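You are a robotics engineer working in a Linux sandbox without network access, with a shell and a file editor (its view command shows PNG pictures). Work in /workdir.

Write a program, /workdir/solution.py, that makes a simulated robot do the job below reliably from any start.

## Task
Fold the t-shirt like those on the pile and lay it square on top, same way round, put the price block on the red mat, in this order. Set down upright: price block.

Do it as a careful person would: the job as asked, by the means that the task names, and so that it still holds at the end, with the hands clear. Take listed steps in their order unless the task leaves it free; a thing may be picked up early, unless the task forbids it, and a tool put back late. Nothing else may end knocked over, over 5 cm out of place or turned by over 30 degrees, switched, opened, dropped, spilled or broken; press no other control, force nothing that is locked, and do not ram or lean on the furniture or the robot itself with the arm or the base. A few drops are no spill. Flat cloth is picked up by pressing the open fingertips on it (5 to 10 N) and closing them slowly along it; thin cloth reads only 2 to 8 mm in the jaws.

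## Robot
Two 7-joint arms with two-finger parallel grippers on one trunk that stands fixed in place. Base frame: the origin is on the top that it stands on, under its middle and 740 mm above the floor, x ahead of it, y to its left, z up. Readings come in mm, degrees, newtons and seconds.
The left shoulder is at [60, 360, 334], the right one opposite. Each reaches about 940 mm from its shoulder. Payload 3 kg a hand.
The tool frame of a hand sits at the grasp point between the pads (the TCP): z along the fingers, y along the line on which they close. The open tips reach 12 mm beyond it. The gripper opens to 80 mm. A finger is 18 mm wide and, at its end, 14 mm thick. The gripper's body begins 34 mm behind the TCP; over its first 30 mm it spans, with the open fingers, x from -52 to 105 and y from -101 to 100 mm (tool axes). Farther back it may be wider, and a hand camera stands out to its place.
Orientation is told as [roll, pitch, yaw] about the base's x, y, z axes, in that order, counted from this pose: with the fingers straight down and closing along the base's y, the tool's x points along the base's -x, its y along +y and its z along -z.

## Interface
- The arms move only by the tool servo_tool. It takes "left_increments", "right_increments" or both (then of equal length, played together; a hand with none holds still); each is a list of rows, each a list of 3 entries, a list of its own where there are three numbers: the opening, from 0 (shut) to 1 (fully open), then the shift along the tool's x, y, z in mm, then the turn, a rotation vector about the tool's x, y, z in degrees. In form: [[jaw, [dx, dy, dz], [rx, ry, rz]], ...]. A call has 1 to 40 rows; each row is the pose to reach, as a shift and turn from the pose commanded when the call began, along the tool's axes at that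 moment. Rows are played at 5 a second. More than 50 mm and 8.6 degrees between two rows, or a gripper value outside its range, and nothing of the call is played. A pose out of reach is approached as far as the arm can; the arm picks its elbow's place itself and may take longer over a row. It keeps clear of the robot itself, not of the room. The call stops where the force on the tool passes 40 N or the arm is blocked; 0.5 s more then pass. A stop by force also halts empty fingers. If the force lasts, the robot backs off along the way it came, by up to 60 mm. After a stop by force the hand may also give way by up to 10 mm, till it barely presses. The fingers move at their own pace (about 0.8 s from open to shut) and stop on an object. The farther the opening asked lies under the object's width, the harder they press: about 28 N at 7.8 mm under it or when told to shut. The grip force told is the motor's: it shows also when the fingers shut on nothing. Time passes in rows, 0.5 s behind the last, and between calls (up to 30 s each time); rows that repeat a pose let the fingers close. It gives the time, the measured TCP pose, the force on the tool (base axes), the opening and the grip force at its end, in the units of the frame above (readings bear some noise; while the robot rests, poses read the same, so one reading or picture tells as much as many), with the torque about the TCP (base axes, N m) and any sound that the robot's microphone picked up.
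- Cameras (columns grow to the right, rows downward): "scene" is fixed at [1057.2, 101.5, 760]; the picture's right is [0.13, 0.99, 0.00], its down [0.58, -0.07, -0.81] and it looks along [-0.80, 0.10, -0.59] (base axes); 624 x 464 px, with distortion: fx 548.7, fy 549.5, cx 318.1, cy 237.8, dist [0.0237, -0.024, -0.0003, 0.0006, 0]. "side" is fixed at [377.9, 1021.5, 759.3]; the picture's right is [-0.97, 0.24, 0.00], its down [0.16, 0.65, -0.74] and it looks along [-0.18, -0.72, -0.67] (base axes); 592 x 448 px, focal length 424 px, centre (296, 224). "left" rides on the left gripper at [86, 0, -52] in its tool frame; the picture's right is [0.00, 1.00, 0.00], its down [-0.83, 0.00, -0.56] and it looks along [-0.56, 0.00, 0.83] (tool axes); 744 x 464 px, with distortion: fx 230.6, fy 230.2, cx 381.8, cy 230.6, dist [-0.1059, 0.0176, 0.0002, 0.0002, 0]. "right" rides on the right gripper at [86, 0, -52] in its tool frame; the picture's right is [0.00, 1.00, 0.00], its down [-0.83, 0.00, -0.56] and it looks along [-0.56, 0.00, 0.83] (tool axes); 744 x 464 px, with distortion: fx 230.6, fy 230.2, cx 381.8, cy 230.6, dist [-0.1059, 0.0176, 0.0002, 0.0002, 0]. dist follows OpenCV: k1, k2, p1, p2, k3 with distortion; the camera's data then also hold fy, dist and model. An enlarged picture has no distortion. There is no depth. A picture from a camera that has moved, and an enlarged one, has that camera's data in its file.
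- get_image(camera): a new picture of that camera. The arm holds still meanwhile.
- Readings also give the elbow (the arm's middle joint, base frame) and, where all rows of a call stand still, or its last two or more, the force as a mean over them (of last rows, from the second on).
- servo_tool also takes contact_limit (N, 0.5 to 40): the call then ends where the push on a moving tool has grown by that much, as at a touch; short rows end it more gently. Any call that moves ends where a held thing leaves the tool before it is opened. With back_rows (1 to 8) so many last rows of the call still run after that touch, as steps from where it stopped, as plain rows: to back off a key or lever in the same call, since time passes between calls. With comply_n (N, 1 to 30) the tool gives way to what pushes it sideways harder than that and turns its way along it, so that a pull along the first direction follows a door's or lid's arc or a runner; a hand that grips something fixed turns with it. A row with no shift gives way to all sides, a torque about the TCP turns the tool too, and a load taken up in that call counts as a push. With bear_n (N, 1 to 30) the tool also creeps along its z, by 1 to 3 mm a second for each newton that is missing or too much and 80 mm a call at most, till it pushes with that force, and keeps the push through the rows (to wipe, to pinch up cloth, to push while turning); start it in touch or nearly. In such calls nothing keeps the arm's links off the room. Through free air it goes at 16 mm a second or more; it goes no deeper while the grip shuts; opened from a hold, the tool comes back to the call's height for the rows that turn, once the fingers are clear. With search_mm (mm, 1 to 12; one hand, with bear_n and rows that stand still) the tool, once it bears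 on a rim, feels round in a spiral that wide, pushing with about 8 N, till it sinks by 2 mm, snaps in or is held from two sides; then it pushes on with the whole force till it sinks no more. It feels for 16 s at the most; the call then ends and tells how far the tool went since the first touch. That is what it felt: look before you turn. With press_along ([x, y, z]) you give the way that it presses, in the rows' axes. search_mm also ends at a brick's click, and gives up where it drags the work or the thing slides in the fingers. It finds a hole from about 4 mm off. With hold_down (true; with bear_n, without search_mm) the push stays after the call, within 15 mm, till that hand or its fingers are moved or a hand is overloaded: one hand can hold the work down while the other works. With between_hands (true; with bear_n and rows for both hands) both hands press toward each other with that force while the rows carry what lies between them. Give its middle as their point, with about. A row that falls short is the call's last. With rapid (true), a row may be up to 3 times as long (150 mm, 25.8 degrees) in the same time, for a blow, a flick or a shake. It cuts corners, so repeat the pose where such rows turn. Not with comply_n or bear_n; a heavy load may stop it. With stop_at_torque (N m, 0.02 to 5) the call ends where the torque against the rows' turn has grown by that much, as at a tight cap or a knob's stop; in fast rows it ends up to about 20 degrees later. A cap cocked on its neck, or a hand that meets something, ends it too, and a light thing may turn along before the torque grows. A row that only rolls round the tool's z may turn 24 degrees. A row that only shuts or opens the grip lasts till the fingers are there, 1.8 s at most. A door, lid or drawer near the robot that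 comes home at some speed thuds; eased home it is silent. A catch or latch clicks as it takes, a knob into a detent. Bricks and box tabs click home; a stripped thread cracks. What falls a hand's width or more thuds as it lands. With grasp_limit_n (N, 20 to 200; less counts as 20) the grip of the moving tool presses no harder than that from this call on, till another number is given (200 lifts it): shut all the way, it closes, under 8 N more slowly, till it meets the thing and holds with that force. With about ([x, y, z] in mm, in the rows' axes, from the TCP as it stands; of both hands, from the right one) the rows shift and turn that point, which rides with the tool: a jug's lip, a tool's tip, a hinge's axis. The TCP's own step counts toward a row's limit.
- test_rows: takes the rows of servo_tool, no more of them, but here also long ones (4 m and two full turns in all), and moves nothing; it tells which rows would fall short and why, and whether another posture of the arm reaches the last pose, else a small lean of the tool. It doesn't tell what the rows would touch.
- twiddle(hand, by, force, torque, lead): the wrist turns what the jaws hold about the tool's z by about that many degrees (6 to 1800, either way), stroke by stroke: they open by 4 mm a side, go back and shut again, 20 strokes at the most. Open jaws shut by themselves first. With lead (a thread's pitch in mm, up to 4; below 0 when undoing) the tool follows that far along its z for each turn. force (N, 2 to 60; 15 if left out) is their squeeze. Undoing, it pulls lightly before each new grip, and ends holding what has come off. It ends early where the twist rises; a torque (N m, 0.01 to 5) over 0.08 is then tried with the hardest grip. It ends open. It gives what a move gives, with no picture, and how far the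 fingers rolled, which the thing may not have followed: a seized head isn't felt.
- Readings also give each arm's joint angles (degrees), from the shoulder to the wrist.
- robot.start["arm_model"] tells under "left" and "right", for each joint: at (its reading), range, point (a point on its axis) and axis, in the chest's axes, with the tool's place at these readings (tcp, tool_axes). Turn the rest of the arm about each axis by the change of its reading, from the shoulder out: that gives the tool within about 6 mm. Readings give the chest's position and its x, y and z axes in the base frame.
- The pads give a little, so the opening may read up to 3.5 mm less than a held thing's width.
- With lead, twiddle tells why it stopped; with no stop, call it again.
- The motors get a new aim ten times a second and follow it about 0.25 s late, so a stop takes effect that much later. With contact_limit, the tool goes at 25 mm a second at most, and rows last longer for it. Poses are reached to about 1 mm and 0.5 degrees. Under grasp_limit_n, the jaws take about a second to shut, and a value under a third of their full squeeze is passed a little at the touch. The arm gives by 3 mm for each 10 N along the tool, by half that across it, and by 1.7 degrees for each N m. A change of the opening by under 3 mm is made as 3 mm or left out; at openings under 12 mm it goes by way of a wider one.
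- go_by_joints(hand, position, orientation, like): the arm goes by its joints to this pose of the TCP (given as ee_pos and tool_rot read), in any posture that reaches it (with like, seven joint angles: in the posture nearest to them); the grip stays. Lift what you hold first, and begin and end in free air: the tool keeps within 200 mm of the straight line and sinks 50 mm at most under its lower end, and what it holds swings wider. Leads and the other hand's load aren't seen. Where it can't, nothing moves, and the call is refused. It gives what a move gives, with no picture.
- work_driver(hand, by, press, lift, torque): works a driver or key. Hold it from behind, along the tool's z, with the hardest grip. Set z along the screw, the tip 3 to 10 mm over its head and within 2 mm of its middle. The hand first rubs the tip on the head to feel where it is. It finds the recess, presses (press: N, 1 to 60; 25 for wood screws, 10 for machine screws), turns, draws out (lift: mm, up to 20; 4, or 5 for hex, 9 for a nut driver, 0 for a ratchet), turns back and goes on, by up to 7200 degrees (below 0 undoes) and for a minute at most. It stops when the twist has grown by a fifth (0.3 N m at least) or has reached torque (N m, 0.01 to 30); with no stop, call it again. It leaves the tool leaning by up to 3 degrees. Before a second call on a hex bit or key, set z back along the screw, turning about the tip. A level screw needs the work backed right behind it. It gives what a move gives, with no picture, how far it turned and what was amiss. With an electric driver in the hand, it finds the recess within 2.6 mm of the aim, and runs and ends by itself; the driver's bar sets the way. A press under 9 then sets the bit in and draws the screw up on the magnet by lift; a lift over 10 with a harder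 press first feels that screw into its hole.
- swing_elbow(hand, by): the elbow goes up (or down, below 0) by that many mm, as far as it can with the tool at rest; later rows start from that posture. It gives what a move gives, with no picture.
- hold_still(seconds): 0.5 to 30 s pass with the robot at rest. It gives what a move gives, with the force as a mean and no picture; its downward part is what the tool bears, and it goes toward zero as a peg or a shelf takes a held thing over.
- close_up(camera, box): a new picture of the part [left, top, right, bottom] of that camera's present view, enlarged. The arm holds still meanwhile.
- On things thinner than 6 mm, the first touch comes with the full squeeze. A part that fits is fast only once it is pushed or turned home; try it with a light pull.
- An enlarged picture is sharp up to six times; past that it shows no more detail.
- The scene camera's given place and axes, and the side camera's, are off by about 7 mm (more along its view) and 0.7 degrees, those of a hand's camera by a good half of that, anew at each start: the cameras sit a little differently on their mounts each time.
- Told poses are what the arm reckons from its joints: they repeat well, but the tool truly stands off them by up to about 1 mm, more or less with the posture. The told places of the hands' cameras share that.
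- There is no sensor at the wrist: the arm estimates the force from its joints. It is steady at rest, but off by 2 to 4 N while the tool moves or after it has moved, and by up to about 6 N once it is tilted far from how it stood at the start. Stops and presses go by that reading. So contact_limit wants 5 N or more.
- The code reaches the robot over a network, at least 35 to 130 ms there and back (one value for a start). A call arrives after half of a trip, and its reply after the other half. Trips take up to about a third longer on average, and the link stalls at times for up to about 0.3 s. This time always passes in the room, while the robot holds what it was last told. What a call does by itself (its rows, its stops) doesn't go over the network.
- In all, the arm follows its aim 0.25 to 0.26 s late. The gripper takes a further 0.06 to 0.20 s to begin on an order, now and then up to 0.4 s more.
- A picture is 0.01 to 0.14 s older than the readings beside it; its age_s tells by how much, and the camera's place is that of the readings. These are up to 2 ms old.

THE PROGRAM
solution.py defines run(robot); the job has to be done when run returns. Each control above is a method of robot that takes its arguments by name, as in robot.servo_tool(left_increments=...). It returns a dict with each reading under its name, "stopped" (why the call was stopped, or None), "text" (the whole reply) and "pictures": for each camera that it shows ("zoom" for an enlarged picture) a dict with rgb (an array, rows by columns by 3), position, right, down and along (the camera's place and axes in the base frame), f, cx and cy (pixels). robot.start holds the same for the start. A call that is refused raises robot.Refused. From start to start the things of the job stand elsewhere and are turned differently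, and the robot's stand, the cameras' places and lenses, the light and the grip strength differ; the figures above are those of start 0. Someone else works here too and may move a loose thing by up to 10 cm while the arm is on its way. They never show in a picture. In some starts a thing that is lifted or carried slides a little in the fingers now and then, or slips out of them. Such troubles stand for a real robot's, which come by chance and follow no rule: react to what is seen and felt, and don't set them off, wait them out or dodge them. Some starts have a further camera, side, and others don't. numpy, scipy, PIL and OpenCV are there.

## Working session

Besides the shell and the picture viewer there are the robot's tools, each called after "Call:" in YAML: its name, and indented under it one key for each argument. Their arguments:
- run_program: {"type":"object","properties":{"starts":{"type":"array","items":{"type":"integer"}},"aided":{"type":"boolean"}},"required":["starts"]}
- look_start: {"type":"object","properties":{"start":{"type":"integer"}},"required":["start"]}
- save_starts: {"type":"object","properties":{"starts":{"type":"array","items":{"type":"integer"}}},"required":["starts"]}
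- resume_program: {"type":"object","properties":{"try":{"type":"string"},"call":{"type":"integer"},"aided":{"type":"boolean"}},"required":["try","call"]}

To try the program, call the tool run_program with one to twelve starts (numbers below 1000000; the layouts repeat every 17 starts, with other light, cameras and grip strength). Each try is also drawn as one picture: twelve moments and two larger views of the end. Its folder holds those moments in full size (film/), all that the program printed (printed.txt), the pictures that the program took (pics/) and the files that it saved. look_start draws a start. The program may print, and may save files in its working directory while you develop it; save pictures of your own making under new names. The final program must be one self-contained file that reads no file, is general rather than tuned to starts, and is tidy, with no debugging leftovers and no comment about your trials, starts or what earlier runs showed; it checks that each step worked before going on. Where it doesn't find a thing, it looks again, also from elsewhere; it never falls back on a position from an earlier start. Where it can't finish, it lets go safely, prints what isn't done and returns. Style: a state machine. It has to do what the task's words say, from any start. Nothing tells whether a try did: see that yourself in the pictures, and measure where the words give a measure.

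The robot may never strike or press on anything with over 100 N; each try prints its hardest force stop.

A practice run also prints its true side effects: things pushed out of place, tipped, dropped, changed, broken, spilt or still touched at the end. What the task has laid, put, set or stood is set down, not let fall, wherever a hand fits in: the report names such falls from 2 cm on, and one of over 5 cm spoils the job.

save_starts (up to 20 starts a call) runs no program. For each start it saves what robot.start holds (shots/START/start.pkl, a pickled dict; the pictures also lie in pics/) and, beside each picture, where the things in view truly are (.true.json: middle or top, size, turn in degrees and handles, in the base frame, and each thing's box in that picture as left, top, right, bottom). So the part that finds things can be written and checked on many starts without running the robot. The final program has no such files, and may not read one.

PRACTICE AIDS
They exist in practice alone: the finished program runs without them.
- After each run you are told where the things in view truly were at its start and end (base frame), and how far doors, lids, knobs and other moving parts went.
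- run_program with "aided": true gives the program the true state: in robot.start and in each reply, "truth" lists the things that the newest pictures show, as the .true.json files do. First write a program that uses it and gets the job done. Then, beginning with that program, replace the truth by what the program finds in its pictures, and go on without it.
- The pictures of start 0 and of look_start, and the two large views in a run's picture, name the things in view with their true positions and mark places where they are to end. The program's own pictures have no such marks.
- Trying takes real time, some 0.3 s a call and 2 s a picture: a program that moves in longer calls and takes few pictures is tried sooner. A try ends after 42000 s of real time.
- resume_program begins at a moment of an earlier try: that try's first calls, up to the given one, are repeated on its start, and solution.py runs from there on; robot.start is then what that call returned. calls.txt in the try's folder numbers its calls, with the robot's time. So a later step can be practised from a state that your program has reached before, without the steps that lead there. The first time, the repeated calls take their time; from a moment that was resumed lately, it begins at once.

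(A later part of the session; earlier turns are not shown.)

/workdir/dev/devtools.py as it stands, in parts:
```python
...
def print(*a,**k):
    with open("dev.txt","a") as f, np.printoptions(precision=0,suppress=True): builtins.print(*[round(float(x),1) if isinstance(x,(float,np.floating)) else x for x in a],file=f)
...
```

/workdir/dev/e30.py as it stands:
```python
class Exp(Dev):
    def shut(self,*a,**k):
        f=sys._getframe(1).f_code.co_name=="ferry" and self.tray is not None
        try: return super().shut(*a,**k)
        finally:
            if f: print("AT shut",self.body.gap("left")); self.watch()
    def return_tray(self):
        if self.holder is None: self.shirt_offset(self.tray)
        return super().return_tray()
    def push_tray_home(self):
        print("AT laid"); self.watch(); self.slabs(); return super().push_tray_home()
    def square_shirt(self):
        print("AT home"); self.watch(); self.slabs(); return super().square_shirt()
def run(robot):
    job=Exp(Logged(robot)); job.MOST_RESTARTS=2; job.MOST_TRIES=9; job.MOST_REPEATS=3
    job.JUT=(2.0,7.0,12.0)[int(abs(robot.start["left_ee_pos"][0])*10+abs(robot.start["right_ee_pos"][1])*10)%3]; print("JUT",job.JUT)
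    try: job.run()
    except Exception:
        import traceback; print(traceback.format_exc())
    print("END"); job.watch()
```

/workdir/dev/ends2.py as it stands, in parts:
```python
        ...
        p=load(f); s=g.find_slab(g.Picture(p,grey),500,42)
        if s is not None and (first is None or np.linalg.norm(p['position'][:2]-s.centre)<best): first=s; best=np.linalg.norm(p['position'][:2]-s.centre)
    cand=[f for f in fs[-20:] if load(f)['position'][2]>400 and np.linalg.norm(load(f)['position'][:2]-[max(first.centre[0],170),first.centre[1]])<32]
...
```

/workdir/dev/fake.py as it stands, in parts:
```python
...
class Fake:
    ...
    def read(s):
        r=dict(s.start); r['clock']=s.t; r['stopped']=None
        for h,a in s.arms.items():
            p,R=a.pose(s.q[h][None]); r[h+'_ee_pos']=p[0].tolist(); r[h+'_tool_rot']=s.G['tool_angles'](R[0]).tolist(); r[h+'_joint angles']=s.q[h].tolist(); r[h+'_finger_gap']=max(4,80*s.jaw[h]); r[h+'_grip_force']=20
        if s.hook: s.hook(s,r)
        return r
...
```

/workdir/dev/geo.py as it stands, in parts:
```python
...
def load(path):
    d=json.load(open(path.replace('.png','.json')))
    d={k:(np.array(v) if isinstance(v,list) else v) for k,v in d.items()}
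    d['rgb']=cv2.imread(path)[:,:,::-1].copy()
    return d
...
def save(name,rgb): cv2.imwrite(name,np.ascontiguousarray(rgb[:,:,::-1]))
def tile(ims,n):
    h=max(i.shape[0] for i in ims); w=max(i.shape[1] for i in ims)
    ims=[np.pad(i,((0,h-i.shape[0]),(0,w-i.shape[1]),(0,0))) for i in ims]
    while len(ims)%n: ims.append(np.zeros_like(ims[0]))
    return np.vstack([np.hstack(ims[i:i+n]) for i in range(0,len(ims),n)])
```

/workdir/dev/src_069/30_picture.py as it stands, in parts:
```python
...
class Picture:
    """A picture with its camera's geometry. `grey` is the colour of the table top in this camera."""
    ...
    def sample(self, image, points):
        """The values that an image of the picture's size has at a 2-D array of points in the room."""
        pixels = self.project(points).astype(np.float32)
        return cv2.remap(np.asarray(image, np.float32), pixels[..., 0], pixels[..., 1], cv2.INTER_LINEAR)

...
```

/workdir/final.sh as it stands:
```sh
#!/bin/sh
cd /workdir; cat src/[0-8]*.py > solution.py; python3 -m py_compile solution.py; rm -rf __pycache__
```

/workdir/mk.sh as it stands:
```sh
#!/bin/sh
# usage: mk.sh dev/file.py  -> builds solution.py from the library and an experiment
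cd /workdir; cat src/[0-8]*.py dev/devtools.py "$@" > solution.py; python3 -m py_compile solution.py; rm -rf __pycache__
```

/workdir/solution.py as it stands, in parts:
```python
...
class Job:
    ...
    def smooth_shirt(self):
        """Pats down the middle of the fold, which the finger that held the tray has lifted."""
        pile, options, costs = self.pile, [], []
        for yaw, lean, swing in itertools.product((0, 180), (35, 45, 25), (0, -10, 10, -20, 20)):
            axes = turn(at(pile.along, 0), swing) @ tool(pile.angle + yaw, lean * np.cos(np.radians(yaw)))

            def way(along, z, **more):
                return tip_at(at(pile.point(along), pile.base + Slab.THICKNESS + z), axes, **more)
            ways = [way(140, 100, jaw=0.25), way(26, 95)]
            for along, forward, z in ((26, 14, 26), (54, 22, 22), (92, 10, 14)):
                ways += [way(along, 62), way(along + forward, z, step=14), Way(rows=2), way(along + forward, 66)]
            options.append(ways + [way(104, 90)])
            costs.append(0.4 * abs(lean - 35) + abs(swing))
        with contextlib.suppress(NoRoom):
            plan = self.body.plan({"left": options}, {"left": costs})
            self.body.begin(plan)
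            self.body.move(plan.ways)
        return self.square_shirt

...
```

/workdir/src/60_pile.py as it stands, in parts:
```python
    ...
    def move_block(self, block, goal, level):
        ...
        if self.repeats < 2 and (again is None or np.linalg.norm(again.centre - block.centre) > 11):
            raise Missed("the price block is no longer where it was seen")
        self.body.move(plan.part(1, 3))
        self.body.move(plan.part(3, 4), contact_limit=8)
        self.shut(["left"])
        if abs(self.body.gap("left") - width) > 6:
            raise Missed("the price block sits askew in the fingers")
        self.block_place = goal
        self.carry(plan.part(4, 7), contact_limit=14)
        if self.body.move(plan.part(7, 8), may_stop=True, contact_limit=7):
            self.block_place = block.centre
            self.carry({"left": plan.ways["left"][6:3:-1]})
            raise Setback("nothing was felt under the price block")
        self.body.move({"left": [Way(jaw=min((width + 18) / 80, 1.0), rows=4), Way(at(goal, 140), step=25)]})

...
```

View /tmp/s.png

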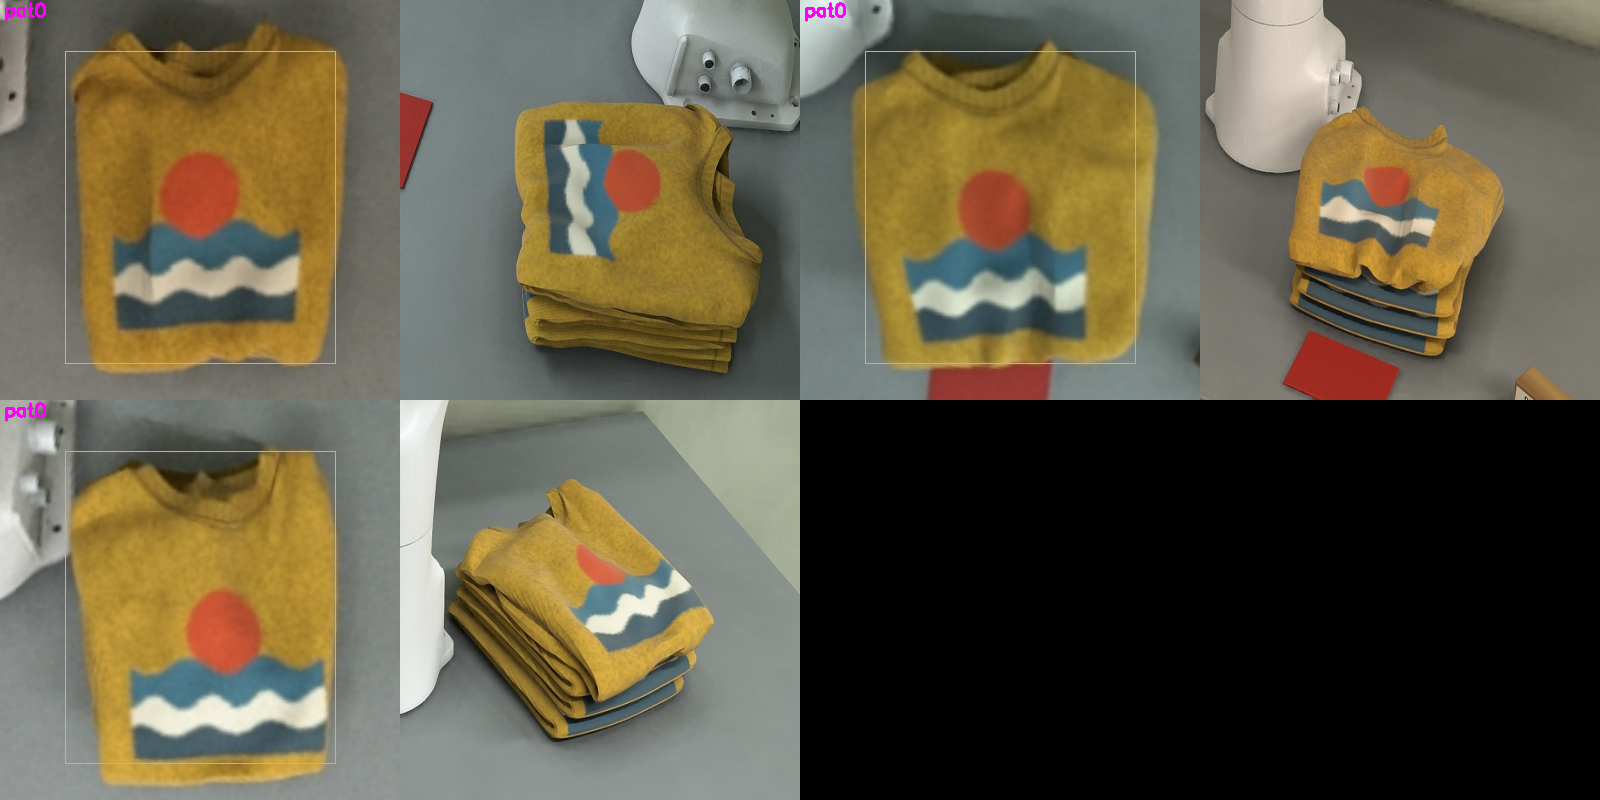

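```bash
cd /workdir && sed -i 's/((26, 14, 26), (54, 22, 22), (92, 10, 14))/((26, 14, 26), (56, 18, 22), (94, 7, 14))/' src/60_pile.py && sed -n 175,197p src/60_pile.py; cd dev; sed -n 1,40p fakeD.py; (timeout 500 python3 fakeD.py 1 3 2>&1 | tail -24 | cut -c1-200)
```

```text
        return self.smooth_shirt if self.holder is None else self.take_tip

    def smooth_shirt(self):
        """Pats down the middle of the fold, which the finger that held the tray has lifted."""
        pile, options, costs = self.pile, [], []
        for yaw, lean, swing in itertools.product((0, 180), (35, 45, 25), (0, -10, 10, -20, 20)):
            axes = turn(at(pile.along, 0), swing) @ tool(pile.angle + yaw, lean * np.cos(np.radians(yaw)))

            def way(along, z, **more):
                return tip_at(at(pile.point(along), pile.base + Slab.THICKNESS + z), axes, **more)
            ways = [way(140, 100, jaw=0.25), way(26, 95)]
            for along, forward, z in ((26, 14, 26), (56, 18, 22), (94, 7, 14)):
                ways += [way(along, 62), way(along + forward, z, step=14), Way(rows=2), way(along + forward, 66)]
            options.append(ways + [way(104, 90)])
            costs.append(0.4 * abs(lean - 35) + abs(swing))
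        with contextlib.suppress(NoRoom):
            plan = self.body.plan({"left": options}, {"left": costs})
            self.body.begin(plan)
            self.body.move(plan.ways)
        return self.square_shirt

    def square_shirt(self):
        """Checks that the folded shirt's edges lie over those of the pile; if not, draws it there by its fold."""
"""layout 9 with made-up sightings"""
from fake import *
from piles import layout
import time
G={}; exec(open('/workdir/solution.py').read(),G); G['print']=lambda *a:print('   ',*[x for x in a if isinstance(x,(str,int,dict))]) if a[0]=='PLAN' and (a[2]>-1 or a[1]!='shove') else 0; g=type('g',(),G)
n=9; L=layout(n); os.chdir('/tmp'); edge=L['red mat']['top'][0]+85
f=Fake(G,n); f.room.front_edge=edge; job=g.Job(f); job.edge=job.body.room.front_edge=edge
def rect(c,a,l,w):
    v=g.direction(a); u=g.leftward(v); return g.Box(np.array([np.array(c)+i*l/2*v+j*w/2*u for i,j in ((1,1),(1,-1),(-1,-1),(-1,1))]),a)
job.pile=job.home=pile=g.Slab(L['pile']['centre'][:2],L['pile']['yaw']-90,42); W=dict(slab=pile,block=rect(L['price block']['centre'][:2],L['price block']['yaw'],56,28))
rng=np.random.default_rng(int(sys.argv[1])); sd=float(sys.argv[2])
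def fs(p,e,base,near=None):
    if base==21: s=g.Slab(job.pile.centre+sd*rng.normal(size=2),job.pile.angle+sd/3*rng.normal(),21); print('      pile',s.centre.round(),round(s.angle)); return s
    return W['slab'] if base else g.Slab(near-[3,0],0,0)
G['find_shirt']=lambda *a:None; G['find_slab']=fs; G['find_sun']=lambda p,e,z,near:rect(near,0,5,5)
G['find_block']=lambda *a:W['block']; G['find_mat']=lambda *a:rect(L['red mat']['top'][:2],90,100,70)
pk=rect((edge+27-109,5),4,218,172); pk.sun=np.array([10,2]); pk.sun_to_fold=99; pk.sides=np.array([-80,80]); job.mat=G['find_mat']()
def check_packet(): return job.load_tray if job.tray.is_in_the_middle() else job.fetch_tray
def lift_heap():
    b=job.body; b.begin(b.plan({'right':[[g.Way(job.hanging_place('right'),g.tool(-30))]]})); b.move({'right':[g.Way(jaw=0)]}); job.holder='right'; return job.make_room()
def take_tip(): job.holder=None; job.body.move({'right':[g.Way(jaw=1)]}); job.packet=pk; return job.check_packet
job.check_packet=check_packet; job.lift_heap=lift_heap; job.take_tip=take_tip
offs=iter([[-42,0],[-44,3],[8,0]]); job.shirt_offset=lambda s:np.array(next(offs))
gap=job.body.gap
def fakegap(h):
    fr=sys._getframe(1)
    return 13 if fr.f_code.co_name=='ferry' else fr.f_locals['width'] if fr.f_code.co_name=='move_block' else gap(h)
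job.body.gap=fakegap
mb=job.move_block
def move_block(b,goal,l): print('    block ->',goal.round()); mb(b,goal,l); W['block']=rect(goal,90,56,28)
job.move_block=move_block
G['find_rim']=lambda *a:486.0
state=job.clear_front
try:
  while state:
    name=state.__name__; t=time.time(); nx=state(); print(name,'%.1fs'%(time.time()-t)); job.repeats=job.repeats+1 if nx==state else 0; state=nx
    if name=='slide_tray_out': W['slab']=g.Slab(pile.point(42),pile.angle,42)
except g.Setback as e: print('    SETBACK',state.__name__,e)
print(job.undone)
check_packet 0.0s
    PLAN load_tray 35 {'l': 25, 'r': 23}
load_tray 4.4s
      pile [ 383. -431.] 12
    PLAN shove 34 {'r': 0}
shove_pile_home 0.5s
      pile [214.  32.] -6
shove_pile_home 0.1s
    PLAN ferry 25 {'l': 1}
return_tray 0.1s
    PLAN push_tray_home 35 {'l': 0}
push_tray_home 0.1s
    PLAN smooth_shirt 35 {'l': 0}
smooth_shirt 0.5s
    PLAN square_shirt 35 {'l': 0}
square_shirt 0.2s
    PLAN square_shirt 35 {'l': 0}
square_shirt 0.2s
square_shirt 0.0s
    block -> [397. 115.]
    PLAN move_block 23 {'l': 220}
put_block 2.6s
put_block 0.1s
['fold the t-shirt']
```

```bash
cd /workdir && sed -i 's/self.carry(plan.part(4, 7), contact_limit=14)/self.carry(plan.part(4, 7), contact_limit=min(14 + 4 * self.repeats, 26))/' src/60_pile.py && grep -n "part(4, 7)" src/60_pile.py && ./mk.sh dev/e30.py && cd dev && (for n in 0 1 2 3 4 5 6 7 8 10 11 12 13 14 15 16; do echo -n "$n: "; timeout 100 python3 fakeB.py $n 2>&1 | grep -iE "PLAN smooth|SETBACK|Error" | tr '\n' ' ' | cut -c1-150; echo; done); cd ..; ./final.sh; awk 'length>120' solution.py | head -3; diff solution.py dev/final_v5.py
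```

```text
318:        self.carry(plan.part(4, 7), contact_limit=min(14 + 4 * self.repeats, 26))
0: 
1: 
2: 
3: 
4: 
5: 
6: 
7: 
8: 
10: 
11: 
12: 
13: 
14: 
15: 
16: 
1727c1727
<         """Pats down the middle of the fold, which the finger that held the tray has lifted."""
---
>         """Strokes and pats down the middle of the fold, which the finger that held the tray has lifted."""
1734,1737c1734,1735
<             ways = [way(140, 100, jaw=0.25), way(26, 95)]
<             for along, forward, z in ((26, 14, 26), (56, 18, 22), (94, 7, 14)):
<                 ways += [way(along, 62), way(along + forward, z, step=14), Way(rows=2), way(along + forward, 66)]
<             options.append(ways + [way(104, 90)])
---
>             options.append([way(140, 90, jaw=0.25), way(22, 85), way(22, 56), way(76, 22, step=12), way(74, 58),
>                             way(96, 58), way(100, 14, step=12), Way(rows=2), way(104, 90, step=20)])
1867c1865
<         self.carry(plan.part(4, 7), contact_limit=min(14 + 4 * self.repeats, 26))
---
>         self.carry(plan.part(4, 7), contact_limit=14)
```

```bash
cd /workdir && ./mk.sh dev/e30.py && cd dev && sed -n 1,8p fakeB.py | cut -c1-260; timeout 100 python3 fakeB.py 2 2>&1 | tail -12 | cut -c1-200; cd ..; ./final.sh
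```

```text
"""fakeB.py N: the pile states with made-up sightings, to check the kinematics"""
from fake import *
from piles import layout
G={}; exec(open('/workdir/solution.py').read(),G); G['print']=lambda *a:print('   ',*[x for x in a if isinstance(x,(str,int,dict))]) if a[0]=='PLAN' and (a[2]<18 or a[1]=='square_shirt') else 0; g=type('g',(),G)
n=int(sys.argv[1]); L=layout(n or 17); os.chdir('/tmp'); edge=L['red mat']['top'][0]+85
f=Fake(G,n); f.room.front_edge=edge; job=g.Job(f); job.edge=job.body.room.front_edge=edge
def rect(c,a,l,w):
    v=g.direction(a); u=g.leftward(v); return g.Box(np.array([np.array(c)+i*l/2*v+j*w/2*u for i,j in ((1,1),(1,-1),(-1,-1),(-1,1))]),a)
LAYOUT 2
    PLAN square_shirt 35 {'l': 22}
    PLAN square_shirt 35 {'l': 22}
    block -> [347. 565.]
```

```bash
cd /workdir && ./mk.sh dev/e30.py && cd dev && sed -i "s/a\[1\]=='square_shirt'/a[1]=='smooth_shirt'/" fakeB.py && (for n in 0 1 2 3 4 5 6 7 8 10 11 12 13 14 15 16; do echo -n "$n: "; timeout 100 python3 fakeB.py $n 2>&1 | grep -iE "PLAN smooth|SETBACK|Error" | tr '\n' ' ' | cut -c1-150; done); cd ..; ./final.sh; cp solution.py dev/final_v6.py; grep -c "Logged\|truth" solution.py
```

```text
0:     PLAN smooth_shirt 29 {'l': 5} 
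1:     PLAN smooth_shirt 35 {'l': 0} 
2:     PLAN smooth_shirt 30 {'l': 6} 
3:     PLAN smooth_shirt 35 {'l': 0} 
4:     PLAN smooth_shirt 21 {'l': 8} 
5:     PLAN smooth_shirt 35 {'l': 0} 
6:     PLAN smooth_shirt 28 {'l': 5} 
7:     PLAN smooth_shirt 30 {'l': 8} 
8:     PLAN smooth_shirt 35 {'l': 0} 
10:     PLAN smooth_shirt 35 {'l': 0} 
11:     PLAN smooth_shirt 35 {'l': 5} 
12:     PLAN smooth_shirt 27 {'l': 6} 
13:     PLAN smooth_shirt 33 {'l': 5} 
14:     PLAN smooth_shirt 28 {'l': 5} 
15:     PLAN smooth_shirt 28 {'l': 8} 
16:     PLAN smooth_shirt 30 {'l': 5} 
0
```

Call:
run_program:
  starts: [211,212,213,214,215,216,217,218,219,220,221,222]

```text
start 211: the program ran to its end; ended at 412 s after 170 calls; force stops 0; side effects: none; picture: runs/078_start211/film.png
truly, at the start (base frame, mm): yellow t-shirt middle [258.0, -45.0, 26.0], its own corners (two of the hem, then the upper outer ends) [[239.0, -45.0, 1.0], [290.0, -88.0, 1.0], [322.0, -115.0, 5.0], [171.0, 3.0, 1.0]], the middle of its top edge [296.0, -154.0, 1.0], 24% lying open; price block middle [326.0, 578.0, 18.0], turned 95.0 degrees; red mat top [397.0, 515.0, 3.0], turned 90.0 degrees; folded yellow t-shirt middle [136.0, 565.0, 52.0], turned 68.0 degrees; folded yellow t-shirt middle [137.0, 572.0, 31.0], turned 69.0 degrees; folded yellow t-shirt middle [130.0, 566.0, 10.0], turned 66.0 degrees
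truly, at the end (base frame, mm): yellow t-shirt middle [142.0, 558.0, 77.0], its own corners (two of the hem, then the upper outer ends) [[86.0, 551.0, 71.0], [101.0, 640.0, 67.0], [65.0, 575.0, 74.0], [101.0, 584.0, 71.0]], the middle of its top edge [33.0, 586.0, 64.0], 28% lying open; price block middle [393.0, 515.0, 21.0], turned 96.0 degrees; red mat top [397.0, 515.0, 3.0], turned 90.0 degrees; folded yellow t-shirt middle [136.0, 568.0, 52.0], turned 69.0 degrees; folded yellow t-shirt middle [135.0, 572.0, 31.0], turned 69.0 degrees; folded yellow t-shirt middle [129.0, 567.0, 10.0], turned 66.0 degrees
The job is done.

start 212: the program ran to its end; ended at 440 s after 190 calls; force stops 0; side effects: none; picture: runs/078_start212/film.png
truly, at the start (base frame, mm): yellow t-shirt middle [254.0, -52.0, 26.0], its own corners (two of the hem, then the upper outer ends) [[236.0, -47.0, 1.0], [276.0, -101.0, 1.0], [302.0, -134.0, 5.0], [180.0, 14.0, 1.0]], the middle of its top edge [268.0, -166.0, 1.0], 24% lying open; price block middle [396.0, 600.0, 18.0], turned 73.0 degrees; red mat top [397.0, 465.0, 3.0], turned 90.0 degrees; folded yellow t-shirt middle [212.0, 546.0, 52.0], turned 87.0 degrees; folded yellow t-shirt middle [208.0, 555.0, 31.0], turned 88.0 degrees; folded yellow t-shirt middle [203.0, 551.0, 10.0], turned 85.0 degrees
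truly, at the end (base frame, mm): yellow t-shirt middle [219.0, 550.0, 77.0], its own corners (two of the hem, then the upper outer ends) [[151.0, 512.0, 81.0], [136.0, 602.0, 76.0], [185.0, 606.0, 71.0], [177.0, 511.0, 79.0]], the middle of its top edge [118.0, 562.0, 65.0], 25% lying open; price block middle [399.0, 465.0, 21.0], turned -16.0 degrees; red mat top [397.0, 465.0, 3.0], turned 90.0 degrees; folded yellow t-shirt middle [211.0, 547.0, 52.0], turned 88.0 degrees; folded yellow t-shirt middle [207.0, 554.0, 31.0], turned 88.0 degrees; folded yellow t-shirt middle [202.0, 551.0, 10.0], turned 86.0 degrees
The job is done.

start 213: the program ran to its end; ended at 565 s after 228 calls; force stops 0; side effects: none; picture: runs/078_start213/film.png
truly, at the start (base frame, mm): yellow t-shirt middle [315.0, -424.0, 26.0], its own corners (two of the hem, then the upper outer ends) [[299.0, -415.0, 1.0], [324.0, -477.0, 1.0], [340.0, -516.0, 5.0], [261.0, -341.0, 1.0]], the middle of its top edge [298.0, -538.0, 1.0], 24% lying open; price block middle [372.0, 234.0, 18.0], turned -26.0 degrees; red mat top [397.0, 115.0, 3.0], turned 90.0 degrees; folded yellow t-shirt middle [219.0, 36.0, 52.0], turned 71.0 degrees; folded yellow t-shirt middle [219.0, 45.0, 31.0], turned 72.0 degrees; folded yellow t-shirt middle [212.0, 40.0, 10.0], turned 70.0 degrees
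truly, at the end (base frame, mm): yellow t-shirt middle [227.0, 40.0, 75.0], its own corners (two of the hem, then the upper outer ends) [[146.0, 36.0, 73.0], [150.0, 108.0, 69.0], [167.0, 84.0, 69.0], [191.0, 14.0, 79.0]], the middle of its top edge [116.0, 39.0, 65.0], 27% lying open; price block middle [397.0, 114.0, 21.0], turned 64.0 degrees; red mat top [397.0, 115.0, 3.0], turned 90.0 degrees; folded yellow t-shirt middle [207.0, 43.0, 52.0], turned 83.0 degrees; folded yellow t-shirt middle [204.0, 52.0, 31.0], turned 81.0 degrees; folded yellow t-shirt middle [205.0, 48.0, 10.0], turned 83.0 degrees
The job is done.

start 214: the program ran to its end; ended at 709 s after 299 calls; force stops 0; side effects: none; picture: runs/078_start214/film.png
truly, at the start (base frame, mm): yellow t-shirt middle [217.0, -90.0, 26.0], its own corners (two of the hem, then the upper outer ends) [[200.0, -82.0, 1.0], [228.0, -143.0, 1.0], [246.0, -181.0, 5.0], [159.0, -10.0, 1.0]], the middle of its top edge [206.0, -205.0, 1.0], 24% lying open; price block middle [381.0, 722.0, 18.0], turned 26.0 degrees; red mat top [397.0, 565.0, 3.0], turned 90.0 degrees; folded yellow t-shirt middle [105.0, 610.0, 52.0], turned 103.0 degrees; folded yellow t-shirt middle [98.0, 612.0, 31.0], turned 104.0 degrees; folded yellow t-shirt middle [94.0, 603.0, 10.0], turned 102.0 degrees
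truly, at the end (base frame, mm): yellow t-shirt middle [116.0, 612.0, 76.0], its own corners (two of the hem, then the upper outer ends) [[73.0, 581.0, 70.0], [31.0, 635.0, 68.0], [40.0, 652.0, 75.0], [61.0, 574.0, 64.0]], the middle of its top edge [4.0, 579.0, 64.0], 28% lying open; price block middle [392.0, 564.0, 21.0], turned -4.0 degrees; red mat top [397.0, 565.0, 3.0], turned 90.0 degrees; folded yellow t-shirt middle [104.0, 611.0, 52.0], turned 105.0 degrees; folded yellow t-shirt middle [98.0, 612.0, 31.0], turned 104.0 degrees; folded yellow t-shirt middle [94.0, 603.0, 10.0], turned 102.0 degrees
Setback in check_packet: the shirt is not folded neatly
The job is done.

start 215: the program ran to its end; ended at 419 s after 171 calls; force stops 0; side effects: none; picture: runs/078_start215/film.png
truly, at the start (base frame, mm): yellow t-shirt middle [184.0, -61.0, 26.0], its own corners (two of the hem, then the upper outer ends) [[165.0, -59.0, 1.0], [212.0, -107.0, 1.0], [242.0, -136.0, 5.0], [102.0, -6.0, 1.0]], the middle of its top edge [213.0, -173.0, 1.0], 24% lying open; price block middle [329.0, 719.0, 18.0], turned -167.0 degrees; red mat top [347.0, 565.0, 3.0], turned 90.0 degrees; folded yellow t-shirt middle [168.0, 563.0, 52.0], turned 90.0 degrees; folded yellow t-shirt middle [162.0, 569.0, 31.0], turned 92.0 degrees; folded yellow t-shirt middle [159.0, 564.0, 10.0], turned 89.0 degrees
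truly, at the end (base frame, mm): yellow t-shirt middle [184.0, 564.0, 76.0], its own corners (two of the hem, then the upper outer ends) [[112.0, 539.0, 70.0], [105.0, 588.0, 72.0], [128.0, 529.0, 79.0], [125.0, 572.0, 71.0]], the middle of its top edge [84.0, 551.0, 70.0], 26% lying open; price block middle [345.0, 565.0, 21.0], turned 102.0 degrees; red mat top [347.0, 565.0, 3.0], turned 90.0 degrees; folded yellow t-shirt middle [165.0, 565.0, 52.0], turned 91.0 degrees; folded yellow t-shirt middle [161.0, 569.0, 31.0], turned 92.0 degrees; folded yellow t-shirt middle [159.0, 564.0, 10.0], turned 89.0 degrees
The job is done.

start 216: the program ran to its end; ended at 420 s after 171 calls; force stops 0; side effects: none; picture: runs/078_start216/film.png
truly, at the start (base frame, mm): yellow t-shirt middle [241.0, -1.0, 26.0], its own corners (two of the hem, then the upper outer ends) [[222.0, 0.0, 1.0], [272.0, -45.0, 1.0], [303.0, -73.0, 5.0], [157.0, 50.0, 1.0]], the middle of its top edge [276.0, -111.0, 1.0], 24% lying open; price block middle [372.0, 766.0, 18.0], turned -173.0 degrees; red mat top [397.0, 515.0, 3.0], turned 90.0 degrees; folded yellow t-shirt middle [145.0, 580.0, 52.0], turned 69.0 degrees; folded yellow t-shirt middle [146.0, 587.0, 31.0], turned 70.0 degrees; folded yellow t-shirt middle [139.0, 582.0, 10.0], turned 67.0 degrees
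truly, at the end (base frame, mm): yellow t-shirt middle [166.0, 567.0, 76.0], its own corners (two of the hem, then the upper outer ends) [[83.0, 585.0, 75.0], [112.0, 639.0, 74.0], [101.0, 581.0, 84.0], [106.0, 530.0, 78.0]], the middle of its top edge [71.0, 595.0, 64.0], 25% lying open; price block middle [397.0, 516.0, 21.0], turned -173.0 degrees; red mat top [397.0, 515.0, 3.0], turned 90.0 degrees; folded yellow t-shirt middle [145.0, 580.0, 52.0], turned 70.0 degrees; folded yellow t-shirt middle [145.0, 588.0, 31.0], turned 70.0 degrees; folded yellow t-shirt middle [138.0, 582.0, 10.0], turned 67.0 degrees
The job is done.

start 217: the program ran to its end; ended at 424 s after 170 calls; force stops 1, the hardest at 48 N; side effects: none; picture: runs/078_start217/film.png
truly, at the start (base frame, mm): yellow t-shirt middle [184.0, -95.0, 26.0], its own corners (two of the hem, then the upper outer ends) [[168.0, -86.0, 1.0], [192.0, -148.0, 1.0], [208.0, -187.0, 5.0], [131.0, -12.0, 1.0]], the middle of its top edge [167.0, -209.0, 1.0], 24% lying open; price block middle [425.0, 641.0, 18.0], turned 118.0 degrees; red mat top [397.0, 515.0, 3.0], turned 90.0 degrees; folded yellow t-shirt middle [214.0, 557.0, 52.0], turned 62.0 degrees; folded yellow t-shirt middle [216.0, 560.0, 31.0], turned 63.0 degrees; folded yellow t-shirt middle [208.0, 558.0, 10.0], turned 61.0 degrees
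truly, at the end (base frame, mm): yellow t-shirt middle [226.0, 549.0, 77.0], its own corners (two of the hem, then the upper outer ends) [[158.0, 541.0, 81.0], [199.0, 652.0, 69.0], [209.0, 599.0, 71.0], [173.0, 572.0, 79.0]], the middle of its top edge [141.0, 582.0, 69.0], 27% lying open; price block middle [394.0, 515.0, 21.0], turned 87.0 degrees; red mat top [397.0, 515.0, 3.0], turned 90.0 degrees; folded yellow t-shirt middle [211.0, 558.0, 52.0], turned 63.0 degrees; folded yellow t-shirt middle [215.0, 561.0, 31.0], turned 63.0 degrees; folded yellow t-shirt middle [208.0, 558.0, 10.0], turned 61.0 degrees
The job is done.

start 218: the program ran to its end; ended at 409 s after 171 calls; force stops 0; side effects: none; picture: runs/078_start218/film.png
truly, at the start (base frame, mm): yellow t-shirt middle [238.0, -13.0, 26.0], its own corners (two of the hem, then the upper outer ends) [[220.0, -6.0, 1.0], [254.0, -64.0, 1.0], [275.0, -100.0, 5.0], [172.0, 61.0, 1.0]], the middle of its top edge [238.0, -128.0, 1.0], 24% lying open; price block middle [355.0, 674.0, 18.0], turned -122.0 degrees; red mat top [347.0, 565.0, 3.0], turned 90.0 degrees; folded yellow t-shirt middle [149.0, 591.0, 52.0], turned 75.0 degrees; folded yellow t-shirt middle [148.0, 603.0, 31.0], turned 76.0 degrees; folded yellow t-shirt middle [142.0, 597.0, 10.0], turned 73.0 degrees
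truly, at the end (base frame, mm): yellow t-shirt middle [158.0, 590.0, 76.0], its own corners (two of the hem, then the upper outer ends) [[114.0, 577.0, 79.0], [99.0, 647.0, 78.0], [127.0, 662.0, 74.0], [118.0, 558.0, 77.0]], the middle of its top edge [53.0, 622.0, 68.0], 27% lying open; price block middle [347.0, 565.0, 21.0], turned 178.0 degrees; red mat top [347.0, 565.0, 3.0], turned 90.0 degrees; folded yellow t-shirt middle [149.0, 593.0, 52.0], turned 76.0 degrees; folded yellow t-shirt middle [148.0, 603.0, 31.0], turned 76.0 degrees; folded yellow t-shirt middle [141.0, 597.0, 10.0], turned 74.0 degrees
The job is done.

start 219: the program ran to its end; ended at 420 s after 171 calls; force stops 0; side effects: none; picture: runs/078_start219/film.png
truly, at the start (base frame, mm): yellow t-shirt middle [237.0, -55.0, 26.0], its own corners (two of the hem, then the upper outer ends) [[223.0, -42.0, 1.0], [231.0, -109.0, 1.0], [237.0, -150.0, 5.0], [206.0, 38.0, 1.0]], the middle of its top edge [191.0, -161.0, 1.0], 24% lying open; price block middle [384.0, 644.0, 18.0], turned -89.0 degrees; red mat top [347.0, 565.0, 3.0], turned 90.0 degrees; folded yellow t-shirt middle [146.0, 572.0, 52.0], turned 61.0 degrees; folded yellow t-shirt middle [148.0, 576.0, 31.0], turned 62.0 degrees
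truly, at the end (base frame, mm): yellow t-shirt middle [157.0, 564.0, 77.0], its own corners (two of the hem, then the upper outer ends) [[104.0, 564.0, 69.0], [110.0, 642.0, 66.0], [90.0, 566.0, 76.0], [103.0, 579.0, 72.0]], the middle of its top edge [55.0, 614.0, 64.0], 27% lying open; price block middle [347.0, 566.0, 21.0], turned -147.0 degrees; red mat top [347.0, 565.0, 3.0], turned 90.0 degrees; folded yellow t-shirt middle [145.0, 573.0, 52.0], turned 63.0 degrees; folded yellow t-shirt middle [148.0, 576.0, 31.0], turned 62.0 degrees; folded yellow t-shirt middle [140.0, 574.0, 10.0], turned 60.0 degrees
The job is done.

start 220: the program ran to its end; ended at 1544 s after 788 calls; force stops 1, the hardest at 40 N; side effects: none; picture: runs/078_start220/film.png
truly, at the start (base frame, mm): yellow t-shirt middle [290.0, -196.0, 26.0], its own corners (two of the hem, then the upper outer ends) [[274.0, -185.0, 1.0], [293.0, -249.0, 1.0], [305.0, -289.0, 5.0], [244.0, -108.0, 1.0]], the middle of its top edge [262.0, -307.0, 1.0], 24% lying open; price block middle [334.0, 724.0, 18.0], turned 92.0 degrees; red mat top [397.0, 465.0, 3.0], turned 90.0 degrees; folded yellow t-shirt middle [178.0, 539.0, 52.0], turned 78.0 degrees; folded yellow t-shirt middle [177.0, 554.0, 31.0], turned 79.0 degrees; folded yellow t-shirt middle [171.0, 547.0, 10.0], turned 77.0 degrees
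truly, at the end (base frame, mm): yellow t-shirt middle [385.0, -10.0, 16.0], its own corners (two of the hem, then the upper outer ends) [[297.0, 137.0, 4.0], [429.0, 215.0, 4.0], [292.0, 8.0, 2.0], [340.0, -184.0, 7.0]], the middle of its top edge [439.0, -177.0, 4.0], 40% lying open; price block middle [334.0, 724.0, 18.0], turned 92.0 degrees; red mat top [397.0, 465.0, 3.0], turned 90.0 degrees
Setback in check_packet: the shirt is not folded neatly
Setback in check_packet: the shirt is not folded neatly
Setback in check_packet: the shirt is not folded neatly
Setback in lay_out: the arms have no room for the move
Setback in lay_flat: the hem does not lie free
Setback in lay_flat: the hem does not lie free
Setback in lay_flat: the hem does not lie free
Not done: fold the t-shirt; lay it square on the pile; put the price block on the red mat.

start 221: the program ran to its end; ended at 473 s after 203 calls; force stops 0; side effects: none; picture: runs/078_start221/film.png
truly, at the start (base frame, mm): yellow t-shirt middle [233.0, -87.0, 26.0], its own corners (two of the hem, then the upper outer ends) [[215.0, -82.0, 1.0], [254.0, -136.0, 1.0], [279.0, -170.0, 5.0], [161.0, -20.0, 1.0]], the middle of its top edge [244.0, -201.0, 1.0], 24% lying open; price block middle [302.0, 683.0, 18.0], turned -17.0 degrees; red mat top [347.0, 515.0, 3.0], turned 90.0 degrees; folded yellow t-shirt middle [92.0, 570.0, 52.0], turned 102.0 degrees; folded yellow t-shirt middle [86.0, 571.0, 31.0], turned 104.0 degrees; folded yellow t-shirt middle [81.0, 563.0, 10.0], turned 101.0 degrees
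truly, at the end (base frame, mm): yellow t-shirt middle [102.0, 572.0, 76.0], its own corners (two of the hem, then the upper outer ends) [[58.0, 533.0, 72.0], [31.0, 574.0, 72.0], [25.0, 618.0, 68.0], [48.0, 565.0, 67.0]], the middle of its top edge [-2.0, 541.0, 64.0], 29% lying open; price block middle [348.0, 515.0, 21.0], turned 6.0 degrees; red mat top [347.0, 515.0, 3.0], turned 90.0 degrees; folded yellow t-shirt middle [91.0, 570.0, 52.0], turned 103.0 degrees; folded yellow t-shirt middle [85.0, 571.0, 31.0], turned 104.0 degrees; folded yellow t-shirt middle [81.0, 563.0, 10.0], turned 101.0 degrees
Setback in put_block: the fingers shut on nothing
The job is done.

start 222: the program ran to its end; ended at 441 s after 187 calls; force stops 0; side effects: none; picture: runs/078_start222/film.png
truly, at the start (base frame, mm): yellow t-shirt middle [241.0, 34.0, 26.0], its own corners (two of the hem, then the upper outer ends) [[223.0, 41.0, 1.0], [257.0, -17.0, 1.0], [280.0, -53.0, 5.0], [174.0, 107.0, 1.0]], the middle of its top edge [242.0, -81.0, 1.0], 24% lying open; price block middle [311.0, 762.0, 18.0], turned -114.0 degrees; red mat top [347.0, 565.0, 3.0], turned 90.0 degrees; folded yellow t-shirt middle [192.0, 558.0, 52.0], turned 96.0 degrees; folded yellow t-shirt middle [185.0, 559.0, 31.0], turned 97.0 degrees; folded yellow t-shirt middle [180.0, 554.0, 10.0], turned 94.0 degrees
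truly, at the end (base frame, mm): yellow t-shirt middle [197.0, 555.0, 76.0], its own corners (two of the hem, then the upper outer ends) [[125.0, 532.0, 69.0], [122.0, 584.0, 75.0], [139.0, 534.0, 80.0], [158.0, 557.0, 67.0]], the middle of its top edge [85.0, 552.0, 64.0], 27% lying open; price block middle [346.0, 567.0, 21.0], turned 177.0 degrees; red mat top [347.0, 565.0, 3.0], turned 90.0 degrees; folded yellow t-shirt middle [189.0, 559.0, 52.0], turned 96.0 degrees; folded yellow t-shirt middle [184.0, 559.0, 31.0], turned 97.0 degrees; folded yellow t-shirt middle [179.0, 554.0, 10.0], turned 94.0 degrees
Setback in put_block: stopped in row 9 (left hand): the force on the tool changed by as much as was asked; the commanded pose now lies on the row's line, as far along as the tool got
The job is done.
```

```bash
cd /workdir && rm -rf dev/src_078 && cp -r src dev/src_078 && cd dev && python3 ends2.py 078_start21 078_start221 078_start222; cp /tmp/s.png /tmp/e.png; python3 - <<'E'
from geo import *
import glob,os
key=lambda f:int(os.path.basename(f).split('_')[0])
fs=sorted(glob.glob('/workdir/runs/078_start220/pics/*.png'),key=key)
print(len(fs))
G={}; exec(open('/workdir/dev/final_v6.py').read(),G); g=type('g',(),G)
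ims=[]
for f in fs:
    if '/000_' in f: continue
    p=load(f)
    if p['along'][2]<-0.95 and p['position'][2]>400 and abs(p['position'][1])<300:
        P=g.Picture(p); a,c=np.meshgrid(np.arange(-60,560,2.6),np.arange(-340,340,2.6),indexing='ij')
        im=np.ascontiguousarray(P.sample(P.rgb,np.dstack([a,c,np.full(a.shape,5.)])).astype(np.uint8)); cv2.putText(im,os.path.basename(f)[:5],(4,16),0,0.55,(255,0,255),2); ims.append(im)
print(len(ims)); save('/tmp/s.png',tile(ims[:56],7))
if len(ims)>56: save('/tmp/s2.png',tile(ims[56:],7))
E
```

```text
211 along -124..119 across -105..98 box 247 x 202 turn -3 full 0.83
212 along -121..115 across -89..97 box 232 x 185 turn 3 full 0.80
213 along -126..118 across -100..101 box 232 x 194 turn 16 full 0.86
214 along -120..121 across -97..95 box 241 x 189 turn 6 full 0.87
215 along -108..118 across -91..94 box 230 x 185 turn 4 full 0.87
216 along -105..120 across -89..90 box 232 x 179 turn -4 full 0.85
217 along -106..117 across -96..101 box 236 x 196 turn -8 full 0.83
218 along -121..117 across -93..96 box 236 x 189 turn 1 full 0.89
219 along -117..124 across -95..99 box 242 x 193 turn 0 full 0.87
221 along -125..116 across -109..102 box 249 x 210 turn -6 full 0.78
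222 along -122..113 across -96..94 box 238 x 188 turn 2 full 0.89
208
30
```

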